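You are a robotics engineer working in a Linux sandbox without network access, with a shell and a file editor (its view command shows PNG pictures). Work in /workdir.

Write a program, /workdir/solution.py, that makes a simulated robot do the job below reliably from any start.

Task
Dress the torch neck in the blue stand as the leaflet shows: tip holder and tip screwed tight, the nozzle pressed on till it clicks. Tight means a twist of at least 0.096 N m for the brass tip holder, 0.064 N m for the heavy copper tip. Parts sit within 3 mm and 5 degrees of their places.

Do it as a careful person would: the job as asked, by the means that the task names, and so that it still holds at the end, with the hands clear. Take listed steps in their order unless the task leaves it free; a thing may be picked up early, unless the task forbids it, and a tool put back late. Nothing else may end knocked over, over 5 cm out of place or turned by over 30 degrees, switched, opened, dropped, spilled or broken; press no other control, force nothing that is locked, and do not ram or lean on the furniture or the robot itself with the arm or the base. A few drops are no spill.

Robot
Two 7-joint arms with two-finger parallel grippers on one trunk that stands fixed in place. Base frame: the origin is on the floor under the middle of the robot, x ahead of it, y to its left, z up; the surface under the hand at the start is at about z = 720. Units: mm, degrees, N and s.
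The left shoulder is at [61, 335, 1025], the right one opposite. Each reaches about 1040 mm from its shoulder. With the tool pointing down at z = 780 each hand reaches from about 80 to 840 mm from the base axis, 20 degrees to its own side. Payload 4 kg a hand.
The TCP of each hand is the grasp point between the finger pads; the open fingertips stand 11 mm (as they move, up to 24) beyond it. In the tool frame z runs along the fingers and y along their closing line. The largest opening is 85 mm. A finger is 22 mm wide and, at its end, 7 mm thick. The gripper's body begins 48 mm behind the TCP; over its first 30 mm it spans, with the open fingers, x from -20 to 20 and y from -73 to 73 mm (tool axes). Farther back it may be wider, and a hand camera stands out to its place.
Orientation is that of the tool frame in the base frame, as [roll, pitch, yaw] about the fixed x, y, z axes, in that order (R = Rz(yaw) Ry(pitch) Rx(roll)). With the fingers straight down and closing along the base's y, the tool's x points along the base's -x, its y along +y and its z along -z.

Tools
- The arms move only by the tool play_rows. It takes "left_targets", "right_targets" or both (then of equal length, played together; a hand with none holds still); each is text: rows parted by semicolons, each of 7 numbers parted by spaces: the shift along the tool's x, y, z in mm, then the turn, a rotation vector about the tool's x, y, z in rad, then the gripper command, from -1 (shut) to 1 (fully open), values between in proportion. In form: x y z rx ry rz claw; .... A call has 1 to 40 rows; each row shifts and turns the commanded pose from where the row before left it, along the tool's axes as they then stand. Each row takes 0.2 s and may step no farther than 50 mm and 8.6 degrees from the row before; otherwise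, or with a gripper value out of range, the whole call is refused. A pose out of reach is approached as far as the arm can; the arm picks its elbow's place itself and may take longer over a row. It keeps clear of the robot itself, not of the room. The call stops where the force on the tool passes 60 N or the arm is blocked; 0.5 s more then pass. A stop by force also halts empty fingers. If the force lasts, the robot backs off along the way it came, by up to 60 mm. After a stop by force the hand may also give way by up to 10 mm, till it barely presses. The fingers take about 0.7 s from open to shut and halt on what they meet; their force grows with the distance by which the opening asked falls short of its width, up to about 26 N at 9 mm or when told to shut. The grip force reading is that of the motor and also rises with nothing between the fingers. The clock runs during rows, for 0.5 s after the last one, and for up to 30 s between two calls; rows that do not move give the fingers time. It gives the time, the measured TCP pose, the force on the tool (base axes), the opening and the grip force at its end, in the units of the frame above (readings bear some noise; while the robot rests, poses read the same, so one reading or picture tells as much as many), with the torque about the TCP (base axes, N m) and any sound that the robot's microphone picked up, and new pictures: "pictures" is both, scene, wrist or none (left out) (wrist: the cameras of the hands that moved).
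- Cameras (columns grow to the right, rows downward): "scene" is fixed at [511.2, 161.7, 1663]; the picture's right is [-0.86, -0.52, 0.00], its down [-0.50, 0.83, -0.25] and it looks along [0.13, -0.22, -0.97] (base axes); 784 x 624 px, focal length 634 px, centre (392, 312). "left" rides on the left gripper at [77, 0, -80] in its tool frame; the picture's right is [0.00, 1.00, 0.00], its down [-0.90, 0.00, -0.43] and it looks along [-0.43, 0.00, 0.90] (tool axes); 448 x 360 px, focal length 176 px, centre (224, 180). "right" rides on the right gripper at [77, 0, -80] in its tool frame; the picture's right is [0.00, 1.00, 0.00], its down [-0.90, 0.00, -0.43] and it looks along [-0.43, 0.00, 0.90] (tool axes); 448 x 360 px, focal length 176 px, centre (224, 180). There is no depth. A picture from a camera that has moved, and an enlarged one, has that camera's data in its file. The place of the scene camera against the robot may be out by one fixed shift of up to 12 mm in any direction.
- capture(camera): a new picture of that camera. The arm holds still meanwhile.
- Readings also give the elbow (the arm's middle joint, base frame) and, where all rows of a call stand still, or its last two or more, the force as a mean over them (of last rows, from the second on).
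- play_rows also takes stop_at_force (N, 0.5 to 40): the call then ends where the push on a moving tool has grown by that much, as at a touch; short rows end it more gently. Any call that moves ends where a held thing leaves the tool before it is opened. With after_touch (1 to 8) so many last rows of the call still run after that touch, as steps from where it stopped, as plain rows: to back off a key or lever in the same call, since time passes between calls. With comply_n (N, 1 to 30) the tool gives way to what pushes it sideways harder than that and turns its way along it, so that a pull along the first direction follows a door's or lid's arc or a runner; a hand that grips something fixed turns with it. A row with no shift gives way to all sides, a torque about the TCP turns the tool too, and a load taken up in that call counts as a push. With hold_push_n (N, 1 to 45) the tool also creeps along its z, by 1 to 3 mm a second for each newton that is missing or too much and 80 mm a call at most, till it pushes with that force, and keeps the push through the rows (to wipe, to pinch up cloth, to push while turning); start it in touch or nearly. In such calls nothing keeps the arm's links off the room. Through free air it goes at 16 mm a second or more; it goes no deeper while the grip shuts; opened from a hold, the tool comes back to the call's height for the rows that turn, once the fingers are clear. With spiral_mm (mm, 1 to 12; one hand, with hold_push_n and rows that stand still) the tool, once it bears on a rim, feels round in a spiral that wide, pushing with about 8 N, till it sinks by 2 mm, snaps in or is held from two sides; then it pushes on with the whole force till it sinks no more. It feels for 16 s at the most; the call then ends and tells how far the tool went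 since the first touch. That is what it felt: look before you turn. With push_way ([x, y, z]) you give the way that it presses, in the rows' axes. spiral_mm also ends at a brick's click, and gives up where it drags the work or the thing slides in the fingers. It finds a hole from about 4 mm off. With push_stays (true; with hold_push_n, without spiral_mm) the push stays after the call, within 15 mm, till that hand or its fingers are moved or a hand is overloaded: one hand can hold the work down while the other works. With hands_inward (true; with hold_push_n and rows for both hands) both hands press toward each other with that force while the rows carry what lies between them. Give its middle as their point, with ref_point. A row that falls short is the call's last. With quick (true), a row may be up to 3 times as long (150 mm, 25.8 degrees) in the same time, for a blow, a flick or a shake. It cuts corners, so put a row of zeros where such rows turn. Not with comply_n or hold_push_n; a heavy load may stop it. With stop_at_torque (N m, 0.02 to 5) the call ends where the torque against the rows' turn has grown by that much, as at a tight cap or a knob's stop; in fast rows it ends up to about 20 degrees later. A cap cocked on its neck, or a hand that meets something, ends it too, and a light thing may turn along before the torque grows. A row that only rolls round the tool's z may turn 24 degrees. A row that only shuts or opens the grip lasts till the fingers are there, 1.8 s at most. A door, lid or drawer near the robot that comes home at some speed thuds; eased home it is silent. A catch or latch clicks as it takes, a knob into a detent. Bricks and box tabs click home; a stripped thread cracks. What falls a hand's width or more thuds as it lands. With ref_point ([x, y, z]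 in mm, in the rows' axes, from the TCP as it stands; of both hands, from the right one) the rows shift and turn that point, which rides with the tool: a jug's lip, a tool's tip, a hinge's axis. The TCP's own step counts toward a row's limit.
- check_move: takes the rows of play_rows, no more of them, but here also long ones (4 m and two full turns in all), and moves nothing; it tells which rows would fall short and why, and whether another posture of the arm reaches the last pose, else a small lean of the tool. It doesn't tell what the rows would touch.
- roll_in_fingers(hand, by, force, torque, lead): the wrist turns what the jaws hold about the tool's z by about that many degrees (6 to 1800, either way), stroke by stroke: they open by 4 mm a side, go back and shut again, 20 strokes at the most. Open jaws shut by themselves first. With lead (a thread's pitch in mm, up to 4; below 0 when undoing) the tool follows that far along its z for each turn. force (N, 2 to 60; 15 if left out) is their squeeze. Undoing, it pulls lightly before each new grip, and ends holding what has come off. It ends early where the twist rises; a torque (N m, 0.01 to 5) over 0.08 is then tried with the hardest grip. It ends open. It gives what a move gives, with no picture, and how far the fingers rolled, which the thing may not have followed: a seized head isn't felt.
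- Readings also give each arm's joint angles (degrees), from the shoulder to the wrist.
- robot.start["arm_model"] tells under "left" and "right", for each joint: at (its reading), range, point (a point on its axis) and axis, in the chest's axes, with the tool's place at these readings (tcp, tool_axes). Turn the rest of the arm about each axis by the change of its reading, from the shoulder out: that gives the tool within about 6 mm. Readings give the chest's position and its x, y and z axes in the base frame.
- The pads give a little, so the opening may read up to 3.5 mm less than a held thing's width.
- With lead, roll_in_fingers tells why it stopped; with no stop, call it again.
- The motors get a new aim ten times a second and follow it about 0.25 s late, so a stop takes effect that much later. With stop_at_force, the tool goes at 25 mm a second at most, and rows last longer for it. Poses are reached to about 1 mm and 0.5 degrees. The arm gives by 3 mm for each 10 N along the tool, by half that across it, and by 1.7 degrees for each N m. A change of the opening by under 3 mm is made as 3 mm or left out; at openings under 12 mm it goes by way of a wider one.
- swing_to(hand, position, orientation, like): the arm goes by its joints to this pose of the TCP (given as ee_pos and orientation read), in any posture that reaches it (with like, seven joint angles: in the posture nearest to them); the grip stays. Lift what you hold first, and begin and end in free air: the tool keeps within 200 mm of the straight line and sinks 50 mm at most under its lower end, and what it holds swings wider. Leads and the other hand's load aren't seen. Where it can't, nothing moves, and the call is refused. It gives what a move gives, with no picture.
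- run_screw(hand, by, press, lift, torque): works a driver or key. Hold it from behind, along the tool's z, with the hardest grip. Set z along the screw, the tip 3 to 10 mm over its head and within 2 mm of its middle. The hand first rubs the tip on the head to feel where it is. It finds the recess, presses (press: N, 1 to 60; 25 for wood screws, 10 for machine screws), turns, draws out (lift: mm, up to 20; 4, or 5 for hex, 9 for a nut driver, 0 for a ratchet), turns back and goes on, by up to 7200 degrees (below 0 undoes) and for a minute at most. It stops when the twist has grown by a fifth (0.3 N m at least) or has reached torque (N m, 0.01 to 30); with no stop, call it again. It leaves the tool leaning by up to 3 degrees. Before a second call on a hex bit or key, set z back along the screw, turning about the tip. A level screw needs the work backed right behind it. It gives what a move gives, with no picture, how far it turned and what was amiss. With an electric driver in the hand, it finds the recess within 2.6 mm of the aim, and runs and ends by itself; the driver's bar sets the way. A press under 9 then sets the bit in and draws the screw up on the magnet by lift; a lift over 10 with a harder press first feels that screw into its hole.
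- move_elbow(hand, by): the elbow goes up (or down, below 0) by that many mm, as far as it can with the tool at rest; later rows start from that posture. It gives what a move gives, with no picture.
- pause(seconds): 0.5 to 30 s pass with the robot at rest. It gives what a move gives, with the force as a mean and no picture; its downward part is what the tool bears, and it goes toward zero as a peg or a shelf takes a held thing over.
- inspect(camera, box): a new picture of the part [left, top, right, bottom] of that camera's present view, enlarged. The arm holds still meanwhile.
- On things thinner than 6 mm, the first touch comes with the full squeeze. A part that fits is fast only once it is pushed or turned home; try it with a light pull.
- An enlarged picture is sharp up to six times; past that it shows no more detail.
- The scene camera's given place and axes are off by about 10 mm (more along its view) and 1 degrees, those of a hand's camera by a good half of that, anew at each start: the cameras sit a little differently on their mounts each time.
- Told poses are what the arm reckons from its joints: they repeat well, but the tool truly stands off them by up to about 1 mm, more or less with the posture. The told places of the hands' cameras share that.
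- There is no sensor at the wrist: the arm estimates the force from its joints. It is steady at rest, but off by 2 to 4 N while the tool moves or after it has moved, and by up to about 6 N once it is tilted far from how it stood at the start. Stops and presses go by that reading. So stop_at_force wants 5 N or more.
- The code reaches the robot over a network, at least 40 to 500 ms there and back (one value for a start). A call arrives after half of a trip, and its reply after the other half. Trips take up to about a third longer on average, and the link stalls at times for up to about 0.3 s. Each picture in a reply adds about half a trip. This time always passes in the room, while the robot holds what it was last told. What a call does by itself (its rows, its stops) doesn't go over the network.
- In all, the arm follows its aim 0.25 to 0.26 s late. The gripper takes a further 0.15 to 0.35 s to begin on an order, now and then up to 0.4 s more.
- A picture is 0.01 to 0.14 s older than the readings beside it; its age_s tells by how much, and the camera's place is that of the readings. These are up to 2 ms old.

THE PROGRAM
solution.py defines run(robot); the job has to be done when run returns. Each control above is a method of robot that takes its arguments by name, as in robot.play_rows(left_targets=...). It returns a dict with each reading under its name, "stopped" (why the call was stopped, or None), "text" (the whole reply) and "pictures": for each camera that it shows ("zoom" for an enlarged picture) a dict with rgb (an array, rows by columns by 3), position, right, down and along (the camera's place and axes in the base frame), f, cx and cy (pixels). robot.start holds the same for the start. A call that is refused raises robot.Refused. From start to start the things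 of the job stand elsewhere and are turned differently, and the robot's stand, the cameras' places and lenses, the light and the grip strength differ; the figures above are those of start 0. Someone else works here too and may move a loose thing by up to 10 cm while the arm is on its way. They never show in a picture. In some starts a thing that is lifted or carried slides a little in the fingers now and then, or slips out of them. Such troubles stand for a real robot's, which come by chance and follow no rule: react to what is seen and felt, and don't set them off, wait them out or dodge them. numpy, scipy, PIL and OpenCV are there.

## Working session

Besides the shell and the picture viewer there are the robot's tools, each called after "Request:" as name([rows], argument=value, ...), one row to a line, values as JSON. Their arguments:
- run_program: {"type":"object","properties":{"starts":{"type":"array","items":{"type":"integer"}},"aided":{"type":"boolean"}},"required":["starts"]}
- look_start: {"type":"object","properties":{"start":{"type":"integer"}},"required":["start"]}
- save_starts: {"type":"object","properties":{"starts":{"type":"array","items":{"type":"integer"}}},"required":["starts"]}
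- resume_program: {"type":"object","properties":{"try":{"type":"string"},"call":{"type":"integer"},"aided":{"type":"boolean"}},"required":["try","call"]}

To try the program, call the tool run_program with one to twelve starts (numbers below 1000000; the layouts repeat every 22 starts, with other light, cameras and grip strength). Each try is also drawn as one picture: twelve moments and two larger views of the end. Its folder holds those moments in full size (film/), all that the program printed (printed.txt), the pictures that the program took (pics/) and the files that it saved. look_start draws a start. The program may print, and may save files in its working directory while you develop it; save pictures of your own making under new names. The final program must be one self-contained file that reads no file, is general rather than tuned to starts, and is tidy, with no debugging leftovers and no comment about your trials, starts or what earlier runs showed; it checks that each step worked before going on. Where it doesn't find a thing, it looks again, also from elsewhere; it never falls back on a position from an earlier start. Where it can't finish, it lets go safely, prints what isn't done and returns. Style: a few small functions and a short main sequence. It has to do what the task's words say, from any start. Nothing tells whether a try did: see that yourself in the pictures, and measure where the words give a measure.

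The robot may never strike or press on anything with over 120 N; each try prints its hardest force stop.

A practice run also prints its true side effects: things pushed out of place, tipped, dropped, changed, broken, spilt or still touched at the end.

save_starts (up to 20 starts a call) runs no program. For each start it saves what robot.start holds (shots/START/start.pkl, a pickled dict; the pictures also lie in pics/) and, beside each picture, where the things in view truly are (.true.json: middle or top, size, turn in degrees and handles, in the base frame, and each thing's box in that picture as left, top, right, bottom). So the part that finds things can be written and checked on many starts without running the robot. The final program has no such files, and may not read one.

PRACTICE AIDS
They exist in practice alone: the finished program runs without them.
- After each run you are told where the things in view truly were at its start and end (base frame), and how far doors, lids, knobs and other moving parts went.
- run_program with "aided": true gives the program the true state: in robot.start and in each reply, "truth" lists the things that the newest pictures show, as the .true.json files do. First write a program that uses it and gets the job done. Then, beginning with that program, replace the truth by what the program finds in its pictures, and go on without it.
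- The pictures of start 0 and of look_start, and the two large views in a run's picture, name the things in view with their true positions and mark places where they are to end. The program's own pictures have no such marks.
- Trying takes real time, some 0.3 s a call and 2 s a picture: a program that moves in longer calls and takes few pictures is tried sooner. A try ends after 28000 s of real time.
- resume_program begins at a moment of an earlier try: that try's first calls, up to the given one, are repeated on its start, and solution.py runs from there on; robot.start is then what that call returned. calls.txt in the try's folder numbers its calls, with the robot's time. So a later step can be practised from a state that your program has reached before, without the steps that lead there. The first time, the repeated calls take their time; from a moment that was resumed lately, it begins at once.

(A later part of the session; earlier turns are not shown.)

```bash
cd /workdir/runs; for s in 0 1 2 3 4 5 6 7 8 11; do echo "=== $s"; grep -E "screwed|nipped" 029_start$s/log.txt | cut -c1-700; done
```

```text
=== 0
[595 984s] screwed holder right 0 90 0.01/12.9/2 0.07/12.9/4 -0.03/12.9/3 0.13/12.9/3 0.02/12.9/4 -0.06/12.9/2 -0.01/12.9/2 0.04/12.4/3 -0.02/12.9/3 0.00/12.9/3
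[602 993s] nipped True 0.18/17.9/2
[902 1514s] screwed tip right 0 90 0.00/11.5/2 0.02/11.5/1 0.00/11.5/4 0.00/11.5/3 -0.01/11.5/2 0.00/11.5/3 0.01/11.5/5 0.12/12.0/2 0.10/11.5/2 0.04/11.5/3 0.05/11.5/3 0.07/11.5/1 0.03/11.5/3 0.09/11.5/3
[902 1514s] nipped True 
=== 1
[459 786s] screwed holder right 0 90 -0.14/12.7/2 0.06/12.7/2 0.04/12.7/3 0.13/12.7/3 -0.01/12.7/2 0.03/12.7/3 -0.10/12.7/1 0.04/12.7/3 0.00/12.7/2 0.04/12.7/2
[467 797s] nipped True 0.11/18.4/1 0.24/18.4/2
[731 1300s] screwed tip right 0 90 0.01/12.0/2 -0.02/12.0/2 0.01/12.0/3 -0.02/12.0/2 -0.02/12.0/1 0.09/12.0/3 0.00/12.0/2 0.02/12.0/2 0.07/12.0/2 0.12/12.0/3 0.06/12.0/1 0.12/12.0/4 0.09/12.0/3 0.07/12.0/1
[731 1300s] nipped True 
=== 2
[424 779s] screwed holder left 10 60 0.24/12.9/2 -0.05/12.9/2 0.01/12.9/2 0.02/12.9/2 0.02/12.9/2 0.02/12.9/4 0.03/12.3/6 0.04/12.3/6 0.03/12.3/8 0.04/12.3/6 -0.04/12.3/8 0.09/12.9/7 0.09/12.9/6 0.04/12.9/8 0.10/12.9/8
[431 789s] nipped True 0.11/18.0/4 0.27/18.0/3
[700 1333s] screwed tip left 10 60 0.01/12.0/2 0.00/11.7/1 0.00/12.0/1 0.01/12.0/1 0.04/11.7/1 0.04/12.0/5 -0.06/12.0/5 0.01/11.7/7 0.02/12.0/6 -0.08/12.0/7 -0.02/11.7/7 0.14/12.0/6 0.09/12.0/8 0.10/12.0/9 0.10/12.0/7 0.15/12.0/8 0.15/12.0/7 0.14/12.0/7 0.15/12.0/8 0.11/12.0/8 0.17/12.0/8
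[700 1333s] nipped True 
=== 3
[433 719s] screwed holder left 0 90 0.21/12.9/1 0.10/12.9/3 -0.03/12.9/3 0.00/12.9/1 0.03/12.9/1 0.04/12.9/4 -0.01/12.9/1 0.01/12.5/2 0.02/12.9/2 -0.01/12.9/3
[470 761s] nipped True -0.07/19.1/2 -0.06/18.7/1 -0.13/17.9/1 -0.14/17.2/1 0.13/17.2/1 0.12/17.2/2 0.33/17.6/3
[778 1324s] screwed tip left 0 90 -0.15/12.1/3 0.06/12.1/2 0.11/12.1/1 0.01/12.1/2 -0.02/12.1/3 -0.06/11.7/2 0.03/11.7/1 0.04/11.7/0 0.01/12.1/4 0.10/12.1/1 0.05/12.1/2 0.09/12.1/3 0.04/12.1/1 0.08/12.1/1
[778 1324s] nipped True 
=== 4
[411 774s] screwed holder right 0 90 0.02/12.8/1 0.01/12.8/2 0.01/12.8/0 0.02/12.8/1 0.00/12.8/2 0.02/12.8/2 -0.07/12.8/3 0.02/12.8/2 0.20/12.8/0 0.09/12.8/2
[420 785s] nipped True 0.04/17.1/2 0.54/17.1/0
=== 5
[691 1080s] screwed holder left 10 60 -0.02/12.9/2 0.03/12.9/3 -0.13/12.9/2 -0.05/12.9/2 0.03/12.9/5 0.01/12.9/3 0.05/12.6/3 0.03/12.6/5 0.05/12.6/4 0.03/12.6/4 0.04/12.6/5 0.17/12.9/6 0.19/12.9/4 0.18/12.9/5 0.31/12.9/7
[698 1090s] nipped True 0.05/17.0/1 0.24/17.0/1
[970 1614s] screwed tip left 10 60 0.17/11.8/3 0.01/11.8/1 0.05/11.8/3 0.05/11.8/3 0.01/11.8/5 0.02/11.5/3 0.04/11.8/3 0.03/11.8/3 0.01/11.5/5 0.03/11.8/4 0.05/11.8/3 0.13/11.8/5 0.25/11.8/6 0.12/11.8/5 0.33/11.8/6 0.23/11.8/6 0.18/11.8/7 0.20/11.8/5 0.25/11.8/4 0.26/11.8/5 0.29/11.8/6
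[970 1614s] nipped True 
=== 6
[427 690s] screwed holder left 0 90 0.02/12.9/4 0.07/12.9/2 0.08/12.9/3 0.00/12.9/4 0.10/12.9/1 -0.02/12.9/1 0.06/12.9/0 0.15/12.9/2 0.15/12.9/3 0.18/12.9/2
[432 696s] nipped True 0.19/19.5/1
[970 1487s] screwed tip left 0 90 0.01/12.1/2 0.05/12.1/2 0.00/12.1/1 -0.03/12.1/3 0.01/12.1/3 0.00/12.1/3 0.04/12.1/1 0.14/12.1/2 0.15/12.1/2 0.15/12.1/3 0.23/12.1/2 0.16/12.1/2 0.23/12.1/3 0.08/12.1/2
[970 1487s] nipped True 
=== 7
[569 918s] screwed holder right 10 60 -0.01/12.8/1 0.00/12.8/4 -0.13/12.8/1 0.02/12.8/4 0.01/12.8/2 0.02/12.8/1 0.03/12.8/7 0.03/12.8/5 0.05/12.4/8 0.03/12.4/8 0.04/12.4/7 0.16/12.8/10 0.15/12.8/10 0.16/12.8/8 0.08/12.8/9
[573 924s] nipped True 0.31/18.5/4
[841 1402s] screwed tip right 10 60 0.06/12.0/1 -0.05/11.5/1 0.23/12.0/2 -0.08/12.0/2 0.09/11.5/2 0.01/12.0/8 0.03/12.0/6 0.07/11.5/5 -0.01/12.0/7 0.03/12.0/9 0.04/12.0/8 0.14/11.5/10 0.11/12.0/9 0.13/12.0/10 0.09/12.0/10 0.10/12.0/9 0.13/12.0/9 0.09/12.0/11 0.29/12.0/10 0.13/12.0/10 0.10/12.0/10
[841 1402s] nipped True 
=== 8
[450 838s] screwed holder left 18 60 0.05/12.8/2 0.01/12.8/2 -0.05/12.8/2 0.02/12.8/4 -0.10/12.5/4 0.03/12.5/4 0.05/12.5/7 0.03/12.5/8 0.05/12.5/7 0.05/12.5/7 0.02/12.5/9 -0.02/12.5/7 0.07/12.8/6 0.01/12.8/7 0.04/12.8/5
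[454 844s] nipped True 0.16/17.2/11
[671 1260s] screwed holder left 10 60 0.06/12.8/3 0.14/12.8/2 0.09/12.8/4 -0.03/12.8/3 0.39/12.8/2 0.14/12.8/2 0.11/12.8/3 0.12/12.8/1 0.05/12.8/4 0.13/12.8/3 0.07/12.8/6 0.06/12.8/7 0.15/12.8/8 0.09/12.8/7 0.11/12.8/7
[675 1266s] nipped True 0.26/17.2/5
[1002 1909s] screwed tip left 10 60 -0.13/12.0/3 0.13/12.0/3 0.06/11.5/1 0.01/12.0/1 0.00/12.0/2 0.06/11.5/3 0.10/12.0/2 0.01/12.0/4 0.02/11.5/6 0.00/12.0/6 0.13/12.0/5 0.15/12.0/7 0.04/11.5/7 0.12/11.5/8 0.13/11.5/8 0.21/11.5/8 0.11/11.5/6 0.26/11.5/7 -0.01/12.0/8 0.03/12.0/6 -0.09/12.0/6
[1002 1909s] nipped True 
[1241 2388s] screwed tip left 10 60 0.04/12.0/2 0.03/12.0/2 -0.03/12.0/4 -0.01/12.0/4 0.13/12.0/5 0.05/12.0/0 0.21/12.0/3 0.18/12.0/6 0.12/12.0/6 0.15/12.0/7 0.07/12.0/6 0.12/12.0/5 0.18/12.0/8 0.17/12.0/8 0.10/12.0/8 0.14/12.0/8 0.08/12.0/8 0.08/12.0/9 0.07/12.0/7 0.15/12.0/8 0.03/12.0/8
[1241 2388s] nipped True 
=== 11
[525 819s] screwed holder right 10 60 -0.02/12.9/2 0.04/12.9/1 -0.02/12.9/1 -0.01/12.9/2 0.02/12.9/2 -0.01/12.9/3 0.02/12.5/4 0.06/12.5/6 0.02/12.5/4 0.04/12.5/5 0.04/12.5/8 0.14/12.9/8 0.10/12.9/8 -0.12/12.9/11 0.14/12.9/9
[529 824s] nipped True 0.43/18.6/5
[901 1474s] screwed tip right 10 60 -0.04/12.2/1 0.06/11.8/1 0.01/12.2/1 0.02/12.2/1 0.03/11.8/1 0.02/12.2/2 0.00/12.2/5 -0.01/11.8/6 0.02/12.2/6 0.02/12.2/6 0.02/11.8/8 0.12/11.8/11 0.07/12.2/9 0.12/12.2/11 0.13/12.2/12 0.16/12.2/11 0.15/12.2/11 0.07/12.2/11 0.30/12.2/11 0.20/12.2/11 0.20/12.2/12
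[901 1474s] nipped True 
```

```bash
cd /workdir/runs; for s in 8 4; do echo "=== $s"; grep -vE "screwed|nipped|rss" 029_start$s/log.txt | cut -c1-230 | sed -n '1,200p' | awk '/DONE spring/{f=1} f'; done
```

```text
=== 8
[290 502s] DONE spring ([730.0, 29.0, 815.0], 0)
[290 502s] candidates holder [(0.67, 580.0, 290.0), (0.34, 874.0, 552.0), (0.21, 560.0, 294.0), (0.33, 885.0, 337.0), (0.27, 873.0, 410.0)]
[316 536s] identify holder [580.3  290.17 730.  ] [582.43 288.12 739.91] [-0.94 -0.32 -0.1 ] {'holder': 0.84}
[316 536s] grasp [('left', 2.38, True, 8, 90)]
[325 563s] hover holder 0.75 [-0.69 -0.22  0.63]
[331 574s] down holder [-0.03 -0.04 -0.1 ] [ 0.1 -1.1 -1.4] 18.5
[334 578s] gripped holder 0.81 12.8 12.4 [-10.58   0.04  21.54]
[347 602s] neck left [730.35  28.62 797.38] 0.74
[349 604s] in hand holder 0.8 0.11 [-0.28  0.14  0.47] [-0.01  0.13  0.17] 0.36 12.8
[356 616s] lowered holder [36.69 28.66] [-0.28 -0.22] [-0.3 -5.9 -1.1]
[369 638s] neck left [730.53  28.48 797.44] 0.7
[369 638s] sits holder [-0.19 -0.15 28.34] 0.22 0.77 ([730.0, 29.0, 841.0], 0)
[375 646s] neck left [730.62  28.49 797.44] 0.67
[462 854s] neck left [729.76  35.27 797.44] 0.19
[462 854s] trouble the neck is not where it was ([711.0, 26.0, 835.0], 0) fit_part:1345 fasten:1328 height_on_neck:1212 aim_at_neck:1148
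[492 871s] neck candidate 0.72 [711.64  26.96 820.5 ]
[532 956s] calibrated right [710.86  27.08 796.57] 0.64 [ 2.45 -5.46  8.45] [ 0.07 -0.5  -0.58  0.    0.04 -0.05 -0.01 -0.01 -0.01  0.01] 11
[573 1041s] calibrated left [711.86  26.3  796.9 ] 0.67 [-2.31 -1.56 -8.52] [-0.13  0.74  0.04 -0.01 -0.02 -0.02 -0.01  0.01 -0.03 -0.01] 11
[579 1051s] neck left [712.01  26.18 797.44] 0.72
[579 1051s] sits holder [-0.13 -0.15 22.71] 0.29 0.82 ([711.0, 26.0, 835.0], 0)
[585 1059s] neck left [712.12  26.22 797.44] 0.66
[683 1276s] neck left [710.38  25.84 797.44] 0.66
[683 1276s] sits holder [-0.22 -0.19 22.71] 0.47 0.8 ([710.0, 26.0, 835.0], 0)
[683 1276s] DONE holder ([710.0, 26.0, 835.0], 0)
[683 1276s] candidates diffuser [(0.81, 629.0, -283.0), (0.75, 650.0, -101.0), (0.66, 734.0, -145.0), (0.76, 506.0, 134.0), (0.74, 488.0, 273.0)]
[710 1317s] identify diffuser [ 629.25 -282.58  730.  ] [ 630.73 -281.86  727.94] [-0.  0.  1.] {'spring': 0.48, 'diffuser': 0.74}
[710 1317s] grasp [('right', 1.02, True, 20, 20)]
[719 1351s] hover diffuser 0.68 [-0.02  0.19  0.23]
[725 1362s] down diffuser [-0.    0.3  -0.15] [2.8 2.1 1.1] 25.2
[728 1366s] gripped diffuser 0.66 19.2 19.2 [-5.77 -0.34 17.91]
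[737 1382s] neck right [709.02  26.87 796.01] 0.62
[739 1384s] in hand diffuser 0.71 0.41 [ 0.2  -0.43 -0.37] [ 0.07 -0.44 -0.23] 0.63 19.2
[746 1398s] lowered diffuser [58.2  36.5  36.39] [ 0.01 -0.18] [0.3 0.6 2.5]
[755 1409s] neck right [708.99  26.97 796.72] 0.74
[755 1409s] sits diffuser [ 0.02 -0.28 35.05] 0.4 0.73 ([710.0, 26.0, 841.0], 0)
[755 1409s] DONE diffuser ([710.0, 26.0, 841.0], 0)
[755 1409s] candidates tip [(0.87, 726.0, -129.0), (0.78, 726.0, -133.0), (0.34, 746.0, -129.0), (0.27, 746.0, -136.0), (0.25, 708.0, -143.0)]
[780 1439s] identify tip [ 725.97 -129.46  730.  ] [ 726.69 -132.71  725.67] [-0.95 -0.31 -0.01] {'tip': 0.83}
[780 1439s] grasp [('right', 2.43, False, 0, 90)]
[788 1458s] hover tip 0.91 [0.11 0.13 0.13]
[796 1471s] down tip [0.14 0.51 0.23] [0.8 0.5 1.7] 18.0
[799 1475s] gripped tip 0.82 12.0 11.7 [ 0.79 -0.18 20.27]
[805 1496s] laid [576. -38. 720.] -0.26
[835 1532s] identify tip [576. -38. 728.] [578.51 -34.91 725.38] [ 0.47 -0.88  0.01] {'tip': 0.91}
[835 1532s] grasp [('right', 0.43, True, 0, 90)]
[844 1556s] hover tip 0.68 [ 0.17  0.38 -0.44]
[848 1565s] down tip [-0.28 -0.02  0.06] [2.  0.1 1.8] 17.2
[851 1569s] gripped tip 0.72 11.5 11.7 [ 0.36 -0.29 19.99]
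[864 1591s] neck right [709.55  26.57 796.67] 0.61
[866 1593s] in hand tip 0.71 0.92 [ 0.55 -0.32 -2.38] [-0.02 -0.35 -1.46] 2.6 11.5
[873 1603s] lowered tip [57.39 50.47] [-0.33 -0.22] [-1.9 -0.4  3.6]
[886 1626s] neck right [708.98  26.91 796.72] 0.64
[886 1626s] sits tip [ 0.06 -0.07 49.54] 0.75 0.78 ([709.0, 26.0, 866.0], 0)
[895 1641s] neck left [710.03  25.98 797.44] 0.65
[1009 1917s] neck left [704.51  27.14 797.44] 0.27
[1009 1917s] trouble the neck is not where it was ([701.0, 26.0, 861.0], 0) fit_part:1345 fasten:1328 height_on_neck:1212 aim_at_neck:1148
[1039 1934s] neck candidate 0.72 [700.9   28.23 835.5 ]
[1079 2017s] calibrated right [700.56  26.73 796.63] 0.66 [ 2.45 -5.46  8.45] [ 0.07 -0.5  -0.58  0.    0.04 -0.05 -0.01 -0.01 -0.01  0.01] 11
[1122 2102s] calibrated left [701.62  25.84 797.1 ] 0.7 [-2.31 -1.56 -8.52] [-0.13  0.74  0.04 -0.01 -0.02 -0.02 -0.01  0.01 -0.03 -0.01] 11
[1128 2112s] neck left [701.71  25.76 797.44] 0.66
[1128 2112s] sits tip [ 0.56 -0.43 45.38] 1.2 0.65 ([701.0, 26.0, 861.0], 0)
[1134 2120s] neck left [701.63  25.98 797.44] 0.55
[1248 2396s] neck left [696.4   27.23 797.44] 0.34
[1248 2396s] sits tip [ 0.47  0.24 48.15] 1.0 0.52 ([694.0, 26.0, 861.0], 0)
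[1248 2396s] trouble the tip is not home yet ([694.0, 26.0, 861.0], 0) fit_part:1345 fasten:1330
[1248 2396s] the tip could not be fitted run:1361 fit_part:1350
=== 4
[254 447s] DONE spring ([638.0, -11.0, 815.0], 0)
[254 447s] candidates holder [(0.6, 783.0, 222.0), (0.29, 875.0, 552.0), (0.26, 875.0, 350.0), (0.25, 891.0, 335.0), (0.24, 875.0, 439.0)]
[279 479s] identify holder [783.28 222.   730.  ] [784.28 221.66 727.62] [-0.58 -0.81 -0.1 ] {'holder': 0.83}
[279 479s] grasp [('left', 1.21, True, 12, 84)]
[288 507s] hover holder 0.88 [-0.01  0.45 -0.14]
[296 521s] down holder [0.28 0.57 0.11] [-0.7  0.9  1. ] 18.3
[299 524s] gripped holder 0.85 12.8 12.4 [-10.11   1.    21.75]
[313 549s] neck left [639.02 -10.4  797.35] 0.7
[315 551s] in hand holder 0.75 0.36 [-0.01 -0.46  0.41] [ 0.09 -0.46  0.3 ] 0.84 12.8
[321 561s] lowered holder [37.07 27.82] [-0.09  0.29] [ 1.5  0.9 -3.1]
[334 583s] neck left [639.54 -10.24 797.26] 0.48
[334 583s] sits holder [-0.15  0.39 28.36] 0.48 0.61 ([638.0, -10.0, 841.0], 0)
[342 596s] neck right [638.59 -11.22 797.55] 0.61
[428 796s] neck right [638.72 -11.64 797.55] 0.67
[428 796s] sits holder [-0.06  0.01 22.83] 0.4 0.84 ([638.0, -11.0, 835.0], 0)
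[428 796s] DONE holder ([638.0, -11.0, 835.0], 0)
[428 796s] candidates diffuser [(0.69, 586.0, -264.0), (0.61, 835.0, 226.0), (0.65, 463.0, 460.0), (0.63, 455.0, 9.0), (0.61, 455.0, 377.0)]
[453 835s] identify diffuser [ 586.27 -264.24  730.  ] [ 585.63 -264.71  728.87] [ 0.11 -0.99  0.06] {'spring': 0.46, 'diffuser': 0.54}
[480 873s] identify diffuser [834.63 225.58 730.  ] [836.97 231.84 731.93] [ 0.32 -0.94 -0.08] {'spring': 0.43, 'diffuser': 0.37}
[507 909s] identify diffuser [463.28 459.61 730.  ] [475.05 469.84 716.24] [0.98 0.   0.22] {'spring': 0.13, 'diffuser': 0.25}
[533 942s] identify diffuser [454.93   9.46 730.  ] [462.03  19.74 725.03] [ 1.    0.   -0.07] {'spring': 0.26, 'diffuser': 0.23}
[562 963s] candidates diffuser [(0.63, 513.0, -146.0), (0.71, 488.0, 142.0), (0.7, 480.0, -295.0), (0.7, 402.0, 243.0), (0.67, 496.0, -123.0)]
[587 1006s] identify diffuser [ 513.43 -145.52  730.  ] [ 528.47 -157.73  742.23] [0.9  0.14 0.43] {'spring': 0.24, 'diffuser': 0.25}
[615 1043s] identify diffuser [488.36 141.93 730.  ] [472.79 136.39 723.92] [ 0.98  0.   -0.19] {'spring': 0.28, 'diffuser': 0.19}
[642 1076s] identify diffuser [ 480.   -294.77  730.  ] [ 465.8  -306.57  752.49] [ 1.   -0.05 -0.02] {'spring': 0.23, 'diffuser': 0.23}
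[656 1099s] trouble the left arm fell short ([585.0, -264.0, 729.0], 90) fit_part:1343 fetch:1298 find_part:998 examine:965 move:247 follow:243
[656 1099s] candidates diffuser [(0.67, 586.0, -265.0), (0.63, 513.0, -146.0), (0.71, 488.0, 142.0), (0.7, 480.0, -295.0), (0.7, 402.0, 243.0)]
[683 1138s] identify diffuser [ 586.27 -264.92  730.  ] [ 585.54 -264.85  729.71] [ 0.12 -0.99  0.07] {'spring': 0.42, 'diffuser': 0.53}
[708 1166s] identify diffuser [ 513.43 -145.52  730.  ] [ 528.61 -159.18  742.49] [0.9  0.15 0.42] {'spring': 0.25, 'diffuser': 0.24}
[736 1201s] identify diffuser [488.36 141.93 730.  ] [471.58 151.58 719.  ] [ 0.99 -0.    0.12] {'spring': 0.25, 'diffuser': 0.24}
[763 1234s] identify diffuser [ 480.   -294.77  730.  ] [ 472.84 -293.31  723.2 ] [ 0.99 -0.01  0.1 ] {'spring': 0.23, 'diffuser': 0.23}
[794 1258s] candidates diffuser [(0.69, 418.0, 241.0), (0.67, 496.0, -123.0), (0.65, 488.0, 247.0), (0.64, 462.0, 460.0), (0.64, 470.0, 270.0)]
[821 1303s] identify diffuser [417.91 241.24 730.  ] [402.8  235.02 752.57] [-0.69 -0.66  0.3 ] {'spring': 0.18, 'diffuser': 0.14}
[850 1343s] identify diffuser [ 495.52 -122.94  730.  ] [ 480.98 -114.15  749.92] [0.17 0.14 0.97] {'spring': 0.11, 'diffuser': 0.12}
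[878 1380s] identify diffuser [488.36 247.21 730.  ] [472.71 235.74 724.02] [ 0.98  0.   -0.2 ] {'spring': 0.28, 'diffuser': 0.22}
[903 1410s] identify diffuser [462.09 459.75 730.  ] [475.26 465.58 721.01] [ 0.99  0.01 -0.11] {'spring': 0.14, 'diffuser': 0.25}
[935 1437s] candidates diffuser [(0.71, 615.0, -151.0), (0.69, 537.0, 99.0), (0.68, 642.0, -126.0), (0.66, 619.0, 5.0), (0.66, 598.0, -18.0)]
[960 1479s] identify diffuser [ 614.93 -150.97  730.  ] [ 603.43 -136.32  739.06] [ 0.15 -0.97 -0.19] {'spring': 0.36, 'diffuser': 0.32}
[986 1512s] identify diffuser [537.31  99.33 730.  ] [523.26  88.14 745.82] [ 0.19  0.98 -0.07] {'spring': 0.11, 'diffuser': 0.11}
[1012 1546s] identify diffuser [ 642.39 -125.9   730.  ] [ 627.61 -129.13  724.39] [ 0.16 -0.98 -0.12] {'spring': 0.35, 'diffuser': 0.29}
[1038 1581s] identify diffuser [618.51   5.   730.  ] [633.19  -9.78 748.4 ] [ 0.11  0.99 -0.1 ] {'spring': 0.21, 'diffuser': 0.19}
[1068 1601s] candidates diffuser [(0.75, 541.0, -711.0), (0.66, 602.0, -733.0), (0.72, 487.0, 342.0), (0.72, 480.0, -711.0), (0.71, 406.0, 443.0)]
[1094 1647s] identify diffuser [ 540.9  -711.46  730.  ] [ 551.57 -715.58  715.57] [-0.01 -1.    0.05] {'spring': 0.36, 'diffuser': 0.34}
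[1119 1676s] identify diffuser [ 601.79 -732.96  730.  ] [ 605.63 -745.86  719.78] [0.76 0.65 0.01] {'spring': 0.26, 'diffuser': 0.27}
[1146 1712s] identify diffuser [487.16 342.21 730.  ] [471.89 354.11 714.97] [ 0.99 -0.01  0.12] {'spring': 0.25, 'diffuser': 0.24}
[1174 1748s] identify diffuser [ 480.   -711.46  730.  ] [ 488.21 -715.17  726.36] [ 0.   -1.    0.05] {'spring': 0.32, 'diffuser': 0.28}
[1204 1770s] candidates diffuser [(0.69, 669.0, -336.0), (0.68, 641.0, 172.0), (0.67, 583.0, -313.0), (0.63, 602.0, 289.0), (0.63, 603.0, 203.0)]
[1229 1807s] identify diffuser [ 668.66 -336.18  730.  ] [ 683.27 -331.9   724.51] [ 0.   -1.    0.05] {'spring': 0.31, 'diffuser': 0.29}
[1255 1840s] identify diffuser [641.19 171.61 730.  ] [637.02 181.84 745.44] [-0.   -1.    0.08] {'spring': 0.28, 'diffuser': 0.23}
[1281 1872s] identify diffuser [ 582.69 -313.49  730.  ] [ 576.   -328.91  750.9 ] [ 0.17 -0.97  0.2 ] {'spring': 0.27, 'diffuser': 0.28}
[1307 1906s] identify diffuser [601.79 288.63 730.  ] [609.81 290.62 724.31] [ 0.01 -0.98 -0.21] {'spring': 0.27, 'diffuser': 0.25}
[1307 1906s] the diffuser was not found run:1361 fit_part:1343 fetch:1298 find_part:1001
```

```bash
cd /workdir/runs; for s in 6 11; do echo "=== $s"; grep -vE "screwed|nipped|rss" 029_start$s/log.txt | cut -c1-200 | awk '/DONE diffuser/{f=1} f' | grep -v " press " | head -75; done
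```

```text
=== 6
[507 798s] DONE diffuser ([639.0, 60.0, 841.0], 0)
[507 798s] candidates tip [(0.77, 794.0, -66.0), (0.74, 794.0, -70.0), (0.36, 799.0, -86.0), (0.33, 788.0, -47.0), (0.23, 799.0, -47.0)]
[532 826s] identify tip [794.03 -65.76 730.  ] [795.93 -68.22 725.42] [ 0.03 -1.    0.01] {'tip': 0.87}
[532 826s] grasp [('right', 4.29, False, 20, 90), ('left', 4.44, False, 30, 90)]
[540 852s] hover tip 0.96 [-0.03 -0.18 -0.03]
[548 864s] down tip [-0.74 -0.1  -0.2 ] [-0.2 -0.9  2.5] 44.1
[551 867s] gripped tip 0.94 37.8 38.0 [-6.13  0.13 20.98]
[557 887s] laid [548.  20. 720.] 2.76
[588 917s] identify tip [548.  20. 728.] [547.3   20.24 726.78] [ 0.99 -0.14  0.01] {'tip': 0.84}
[588 917s] grasp [('left', 0.43, True, 0, 90)]
[596 940s] hover tip 0.92 [-0.07 -0.15 -0.78]
[602 950s] down tip [ 0.01 -0.09 -0.36] [0.  0.7 0.5] 17.6
[605 952s] gripped tip 0.88 11.7 11.7 [-0.07 -0.3  20.76]
[617 971s] neck left [638.25  61.17 798.15] 0.56
[619 972s] in hand tip 0.71 3.95 [-0.37  0.05  3.22] [-0.37  0.05  3.22] 8.05 11.7
[623 979s] lowered tip [57.94 50.7 ] [0.02 0.12] [-0.3  0.7  0. ]
[624 980s] HEARD heard: thud {}
[634 994s] neck left [638.57  60.77 798.11] 0.59
[634 994s] sits tip [ 0.54  0.42 45.6 ] 0.41 0.37 ([556.0, 112.0, 726.0], 90)
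[640 1001s] neck left [638.5   60.73 798.11] 0.54
[651 1014s] trouble the fingers missed the tip ([556.0, 112.0, 726.0], 90) fit_part:1345 fasten:1326 screw_tight:1259 stroke:1243
[660 1026s] neck left [638.35  60.88 798.11] 0.58
[660 1026s] sits tip [ 0.45  0.42 45.45] 0.22 0.38 ([556.0, 112.0, 726.0], 90)
[666 1032s] neck left [638.54  60.78 798.11] 0.58
[677 1046s] trouble the fingers missed the tip ([556.0, 112.0, 726.0], 90) fit_part:1345 fasten:1326 screw_tight:1259 stroke:1243
[686 1058s] neck left [638.45  60.8  798.11] 0.58
[686 1058s] sits tip [ 0.45  0.37 46.08] 0.35 0.36 ([556.0, 112.0, 726.0], 90)
[692 1064s] neck left [638.33  60.66 798.11] 0.56
[699 1075s] trouble the fingers missed the tip ([556.0, 112.0, 726.0], 90) fit_part:1345 fasten:1326 screw_tight:1259 stroke:1243
[708 1087s] neck left [638.45  60.84 798.11] 0.59
[708 1087s] sits tip [ 0.54  0.37 45.98] 0.44 0.36 ([556.0, 112.0, 726.0], 90)
[714 1093s] neck left [638.37  60.68 798.11] 0.58
[725 1107s] trouble the fingers missed the tip ([556.0, 112.0, 726.0], 90) fit_part:1345 fasten:1326 screw_tight:1259 stroke:1243
[734 1119s] neck left [638.46  60.74 798.11] 0.58
[734 1119s] sits tip [ 0.43  0.45 45.61] 0.49 0.34 ([556.0, 112.0, 726.0], 90)
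[734 1119s] trouble the tip is not on the neck ([556.0, 112.0, 726.0], 90) fit_part:1345 fasten:1321 height_on_neck:1221
[759 1139s] identify tip [547.3   20.24 726.78] [532.65   6.44 714.08] [ 0.6  -0.74  0.31] {'tip': 0.09}
[788 1152s] candidates tip [(0.8, 558.0, 109.0), (0.78, 555.0, 112.0), (0.32, 537.0, 111.0), (0.24, 576.0, 121.0), (0.23, 573.0, 126.0)]
[814 1179s] identify tip [557.61 108.88 730.  ] [555.25 112.32 726.39] [0.98 0.17 0.02] {'tip': 0.83}
[814 1179s] grasp [('left', 0.43, True, 1, 90)]
[822 1197s] hover tip 0.9 [ 0.03  0.14 -0.03]
[830 1208s] down tip [ 0.47 -0.48 -0.24] [-0.1  0.4 -1.2] 17.9
[833 1211s] gripped tip 0.87 11.7 11.7 [-0.53 -0.54 19.94]
[844 1232s] neck left [638.16  61.32 798.02] 0.55
[846 1233s] in hand tip 0.62 0.51 [ 0.26  0.17 -0.66] [-0.28  0.13  0.15] 1.66 11.7
[853 1242s] lowered tip [58.89 50.99] [0.77 0.88] [-1.2  0.5  0.8]
[864 1258s] neck left [638.49  60.63 798.11] 0.57
[864 1258s] sits tip [ 0.01 -0.06 48.81] 0.84 0.7 ([639.0, 60.0, 866.0], 0)
[870 1265s] neck left [638.53  60.49 798.11] 0.64
[977 1495s] neck left [638.12  60.63 798.11] 0.59
[977 1495s] sits tip [-0.1   0.02 44.85] 0.85 0.67 ([639.0, 60.0, 861.0], 0)
[977 1495s] DONE tip ([639.0, 60.0, 861.0], 0)
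[977 1495s] candidates nozzle [(0.54, 689.0, -174.0), (0.65, 478.0, 187.0), (0.6, 478.0, 232.0), (0.6, 426.0, 206.0), (0.57, 462.0, -95.0)]
[1003 1547s] identify nozzle [ 688.96 -174.11  730.  ] [ 689.07 -173.9   732.04] [ 1.    0.06 -0.  ] {'nozzle': 0.63}
[1003 1547s] grasp [('right', 0.61, True, 6, 84)]
[1011 1570s] hover nozzle 0.58 [-0.18  0.01  0.24]
[1016 1579s] down nozzle [-0.12 -0.15 -0.34] [ 1.4 -3.   3.8] 32.4
[1019 1581s] gripped nozzle 0.68 26.9 26.9 [ 5.82  0.94 18.58]
[1033 1604s] neck right [638.76  60.25 797.09] 0.6
[1035 1605s] in hand nozzle 0.74 1.61 [-0.88  0.14 -0.41] [-0.88  0.14 -0.41] 0.99 26.5
[1046 1630s] lowered nozzle [88.07 25.1  21.23 13.52 13.12] [-0.66 -0.33] [-0.1  2.2  4. ]
[1059 1650s] neck right [638.54  60.14 797.03] 0.42
[1059 1650s] sits nozzle [-0.67 -0.43 13.81] 0.69 0.77 ([638.0, 59.0, 852.0], 1)
[1068 1665s] neck left [638.    60.27 798.11] 0.56
[1089 1688s] HEARD heard: snap {}
[1109 1703s] trouble the left arm fell short ([639.0, 59.0, 840.0], 1) fit_part:1345 fasten:1326 press_home:1286 follow:243
[1111 1707s] trouble the left arm fell short ([638.0, 59.0, 840.0], 0) fit_part:1339 let_go:1126 move:247 follow:243
[1119 1716s] neck left [638.1   60.04 798.11] 0.21
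[1119 1716s] trouble the neck is not where it was ([638.0, 59.0, 840.0], 0) fit_part:1345 fasten:1321 height_on_neck:1212 aim_at_neck:1148
[1148 1728s] neck candidate 0.46 [635.22  63.48 842.82]
[1189 1803s] calibrated right [638.18  59.77 784.03] 0.69 [-3.72 -2.67 -4.03] [ 0.08  0.42 -0.21  0.   -0.01 -0.04 -0.05  0.03  0.09  0.02] 11
[1229 1880s] calibrated left [637.88  60.26 785.25] 0.7 [ 4.02  0.23 -9.85] [-0.07  0.12 -0.01  0.   -0.01 -0.02 -0.01 -0.08 -0.    0.  ] 11
[1235 1890s] neck left [638.03  60.65 798.11] 0.29
[1235 1890s] trouble the neck is not where it was ([638.0, 59.0, 840.0], 0) fit_part:1345 fasten:1321 height_on_neck:1212 aim_at_neck:1148
[1235 1890s] the nozzle could not be fitted run:1361 fit_part:1350
=== 11
[605 959s] DONE diffuser ([752.0, -145.0, 841.0], 0)
[605 959s] candidates tip [(0.76, 536.0, -230.0), (0.27, 553.0, -242.0), (0.26, 516.0, -235.0), (0.25, 670.0, 443.0), (0.2, 687.0, 427.0)]
[631 987s] identify tip [ 536.12 -230.02  730.  ] [ 535.42 -230.6   725.56] [-0.99  0.16  0.01] {'tip': 0.86}
[631 987s] grasp [('right', 1.49, True, 8, 84)]
[640 1008s] hover tip 0.93 [ 0.39  0.11 -0.55]
[648 1020s] down tip [ 1.07 -0.16  0.02] [-0.1 -0.7  0.6] 17.9
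[651 1022s] gripped tip 0.9 12.2 11.7 [ 0.82 -0.08 22.06]
[653 1026s] HEARD heard: thud {}
[653 1026s] STOPPED play_rows stopped in row 5 (right hand): the held thing left the tool; the commanded pose is now the measured one
[653 1026s] trouble the part slipped out of the fingers ([537.0, -227.0, 747.0], 91) fit_part:1343 fetch:1314 set_on:1176 aim_at_neck:1137 swing:304 move:247 follow:239 read:160
[679 1052s] identify tip [ 535.42 -230.6   725.56] [ 538.07 -227.96  725.88] [-1.    0.01  0.  ] {'tip': 0.78}
[679 1052s] grasp [('right', 2.42, False, 0, 90)]
[687 1068s] hover tip 0.94 [ 0.17  0.03 -0.33]
[693 1078s] down tip [-0.17 -0.02  0.01] [-0.3 -0.1  1.2] 17.9
[696 1081s] gripped tip 0.77 12.2 11.7 [ 0.15 -0.08 19.98]
[702 1103s] laid [578. -72. 720.] -0.16
[732 1133s] identify tip [578. -72. 728.] [581.68 -71.33 725.95] [ 0.49 -0.87  0.01] {'tip': 0.81}
[732 1133s] grasp [('right', 0.43, True, 1, 90)]
[741 1154s] hover tip 0.92 [ 0.17  0.13 -0.13]
[749 1165s] down tip [-0.14  0.49 -0.3 ] [ 1.7 -0.9 -0.4] 17.1
[752 1168s] gripped tip 0.89 12.2 11.7 [ 0.36  0.13 19.86]
[765 1188s] neck right [ 752.56 -145.25  797.49] 0.54
[767 1190s] in hand tip 0.66 0.88 [ 0.43 -0.03 -2.05] [-0.36 -0.02 -0.93] 0.06 11.8
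[774 1199s] lowered tip [58.23 49.6 ] [0.01 0.35] [ 1.3 -1.6  1.9]
[787 1219s] neck right [ 752.86 -145.04  797.51] 0.55
[787 1219s] sits tip [ 0.22 -0.07 49.09] 0.79 0.72 ([752.0, -145.0, 866.0], 0)
[793 1225s] neck right [ 752.74 -145.2   797.51] 0.6
[908 1482s] neck right [ 748.94 -152.25  797.51] 0.59
[908 1482s] sits tip [ 0.46 -0.14 45.47] 1.07 0.66 ([748.0, -152.0, 861.0], 0)
[908 1482s] DONE tip ([748.0, -152.0, 861.0], 0)
[908 1482s] candidates nozzle [(0.64, 715.0, -417.0), (0.61, 429.0, 333.0), (0.6, 470.0, 267.0), (0.57, 425.0, 165.0), (0.56, 456.0, 349.0)]
[933 1533s] identify nozzle [ 715.22 -417.48  730.  ] [ 715.99 -415.72  732.35] [-1.    0.05 -0.01] {'nozzle': 0.5}
[960 1564s] identify nozzle [428.66 333.47 730.  ] [422.95 327.97 740.49] [-1.   -0.02 -0.02] {'nozzle': 0.14}
[987 1595s] identify nozzle [470.45 266.6  730.  ] [479.12 282.75 718.59] [-0.  1.  0.] {'nozzle': 0.24}
[1012 1621s] identify nozzle [425.07 165.11 730.  ] [438.12 178.37 743.88] [-0.03 -1.    0.06] {'nozzle': 0.11}
[1041 1636s] candidates nozzle [(0.59, 476.0, -151.0), (0.59, 485.0, 195.0), (0.57, 456.0, 332.0), (0.57, 472.0, 141.0), (0.56, 500.0, -520.0)]
[1066 1688s] identify nozzle [ 476.42 -150.66  730.  ] [ 479.52 -139.24  718.18] [-0. -1. -0.] {'nozzle': 0.21}
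[1093 1717s] identify nozzle [484.78 194.97 730.  ] [479.3  184.24 718.25] [-0. -1. -0.] {'nozzle': 0.2}
[1118 1742s] identify nozzle [456.12 332.28 730.  ] [471.43 344.17 737.18] [ 0.01 -0.99  0.13] {'nozzle': 0.18}
[1143 1768s] identify nozzle [471.64 141.23 730.  ] [479.15 157.07 718.68] [0.   1.   0.02] {'nozzle': 0.18}
[1175 1788s] candidates nozzle [(0.66, 599.0, 108.0), (0.6, 604.0, -13.0), (0.59, 599.0, 4.0), (0.54, 604.0, -115.0), (0.53, 535.0, 32.0)]
[1202 1844s] identify nozzle [599.4  108.12 730.  ] [600.93  98.07 726.8 ] [ 0.98 -0.06  0.21] {'nozzle': 0.28}
[1229 1872s] identify nozzle [604.18 -13.03 730.  ] [591.12  -4.87 729.78] [ 1.   -0.08  0.01] {'nozzle': 0.2}
[1254 1896s] identify nozzle [ 604.18 -114.52  730.  ] [605.51 -99.56 733.6 ] [-0.81  0.57 -0.16] {'nozzle': 0.2}
[1280 1923s] identify nozzle [534.93  32.35 730.  ] [538.55  42.34 722.68] [-0.08 -1.   -0.02] {'nozzle': 0.18}
[1310 1937s] candidates nozzle [(0.6, 473.0, 451.0), (0.57, 474.0, -352.0), (0.57, 443.0, 255.0), (0.57, 473.0, 391.0), (0.56, 455.0, -292.0)]
[1337 1991s] identify nozzle [472.84 450.56 730.  ] [479.18 463.19 719.3 ] [-0.   -1.    0.01] {'nozzle': 0.25}
[1365 2021s] identify nozzle [ 474.03 -351.71  730.  ] [ 479.1  -341.35  719.02] [-0.   -1.    0.01] {'nozzle': 0.21}
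[1393 2051s] identify nozzle [442.99 254.74 730.  ] [452.14 245.12 715.36] [ 0.  1. -0.] {'nozzle': 0.22}
[1418 2076s] identify nozzle [472.84 390.86 730.  ] [479.25 399.91 717.58] [ 0.   -1.   -0.03] {'nozzle': 0.24}
[1448 2093s] candidates nozzle [(0.67, 653.0, 298.0), (0.63, 658.0, -209.0), (0.61, 654.0, 197.0), (0.55, 659.0, -302.0), (0.5, 598.0, -173.0)]
[1474 2143s] identify nozzle [653.13 298.13 730.  ] [638.81 311.65 744.19] [-0.18  0.98  0.02] {'nozzle': 0.14}
[1500 2171s] identify nozzle [ 657.91 -208.81  730.  ] [ 672.61 -194.45  744.38] [ 0.82 -0.58  0.01] {'nozzle': 0.13}
[1526 2200s] identify nozzle [654.33 196.64 730.  ] [650.73 211.09 728.38] [-0.25 -0.97 -0.02] {'nozzle': 0.08}
[1552 2227s] identify nozzle [ 659.1  -301.95  730.  ] [ 653.15 -298.3   730.97] [ 0.95  0.3  -0.01] {'nozzle': 0.22}
[1552 2227s] the nozzle was not found run:1361 fit_part:1343 fetch:1298 find_part:1001
```

```bash
cd /workdir/runs; for s in 0 1 2 3 5 6 7 11; do echo "=== $s"; awk '/DONE tip/{exit} 1' 029_start$s/log.txt | grep -E "trouble|STOPPED|HEARD|laid" | cut -c1-200 ; done; cat 029_start11/printed.txt | tail -20
```

```text
=== 0
[166 263s] trouble the neck is not where it was ([673.0, 7.0, 914.0], 0) fit_part:1343 fetch:1314 set_on:1176 aim_at_neck:1148
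[170 279s] laid [546. 234. 720.] -0.57
[648 1056s] trouble the fingers met something beside the diffuser ([590.0, -386.0, 728.0], 0) fit_part:1343 fetch:1311 pick_up:1044
=== 1
[292 477s] laid [592.  38. 720.] 0.01
=== 2
=== 3
[603 966s] laid [660. -80. 720.] 1.04
=== 5
[172 268s] HEARD heard: thud {}
[172 268s] STOPPED play_rows stopped in row 6 (left hand): the held thing left the tool; the commanded pose is now the measured one
[172 268s] trouble the part slipped out of the fingers ([741.0, 170.0, 741.0], 180) fit_part:1343 fetch:1314 set_on:1179 move_over:253 move:247 follow:239 read:160
[342 509s] trouble the fingers missed the spring ([562.0, 311.0, 725.0], 0) fit_part:1343 fetch:1311 pick_up:1052
=== 6
[557 887s] laid [548.  20. 720.] 2.76
[624 980s] HEARD heard: thud {}
[651 1014s] trouble the fingers missed the tip ([556.0, 112.0, 726.0], 90) fit_part:1345 fasten:1326 screw_tight:1259 stroke:1243
[677 1046s] trouble the fingers missed the tip ([556.0, 112.0, 726.0], 90) fit_part:1345 fasten:1326 screw_tight:1259 stroke:1243
[699 1075s] trouble the fingers missed the tip ([556.0, 112.0, 726.0], 90) fit_part:1345 fasten:1326 screw_tight:1259 stroke:1243
[725 1107s] trouble the fingers missed the tip ([556.0, 112.0, 726.0], 90) fit_part:1345 fasten:1326 screw_tight:1259 stroke:1243
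[734 1119s] trouble the tip is not on the neck ([556.0, 112.0, 726.0], 90) fit_part:1345 fasten:1321 height_on_neck:1221
=== 7
[345 517s] STOPPED play_rows stopped in row 6 (left hand): the held thing left the tool; the commanded pose is now the measured one
[345 517s] trouble the part slipped out of the fingers ([720.0, 164.0, 728.0], 98) fit_part:1343 fetch:1311 pick_up:1055 move:247 follow:239 read:160
[396 595s] laid [582.  52. 720.] 1.14
=== 11
[225 345s] trouble the fingers missed the spring ([626.0, 228.0, 725.0], 0) fit_part:1343 fetch:1311 pick_up:1052
[653 1026s] HEARD heard: thud {}
[653 1026s] STOPPED play_rows stopped in row 5 (right hand): the held thing left the tool; the commanded pose is now the measured one
[653 1026s] trouble the part slipped out of the fingers ([537.0, -227.0, 747.0], 91) fit_part:1343 fetch:1314 set_on:1176 aim_at_neck:1137 swing:304 move:247 follow:239 read:160
[702 1103s] laid [578. -72. 720.] -0.16
Trying again with the spring: the fingers missed the spring
Trying again with the tip: the part slipped out of the fingers
Not done: nozzle, as the nozzle was not found.
```

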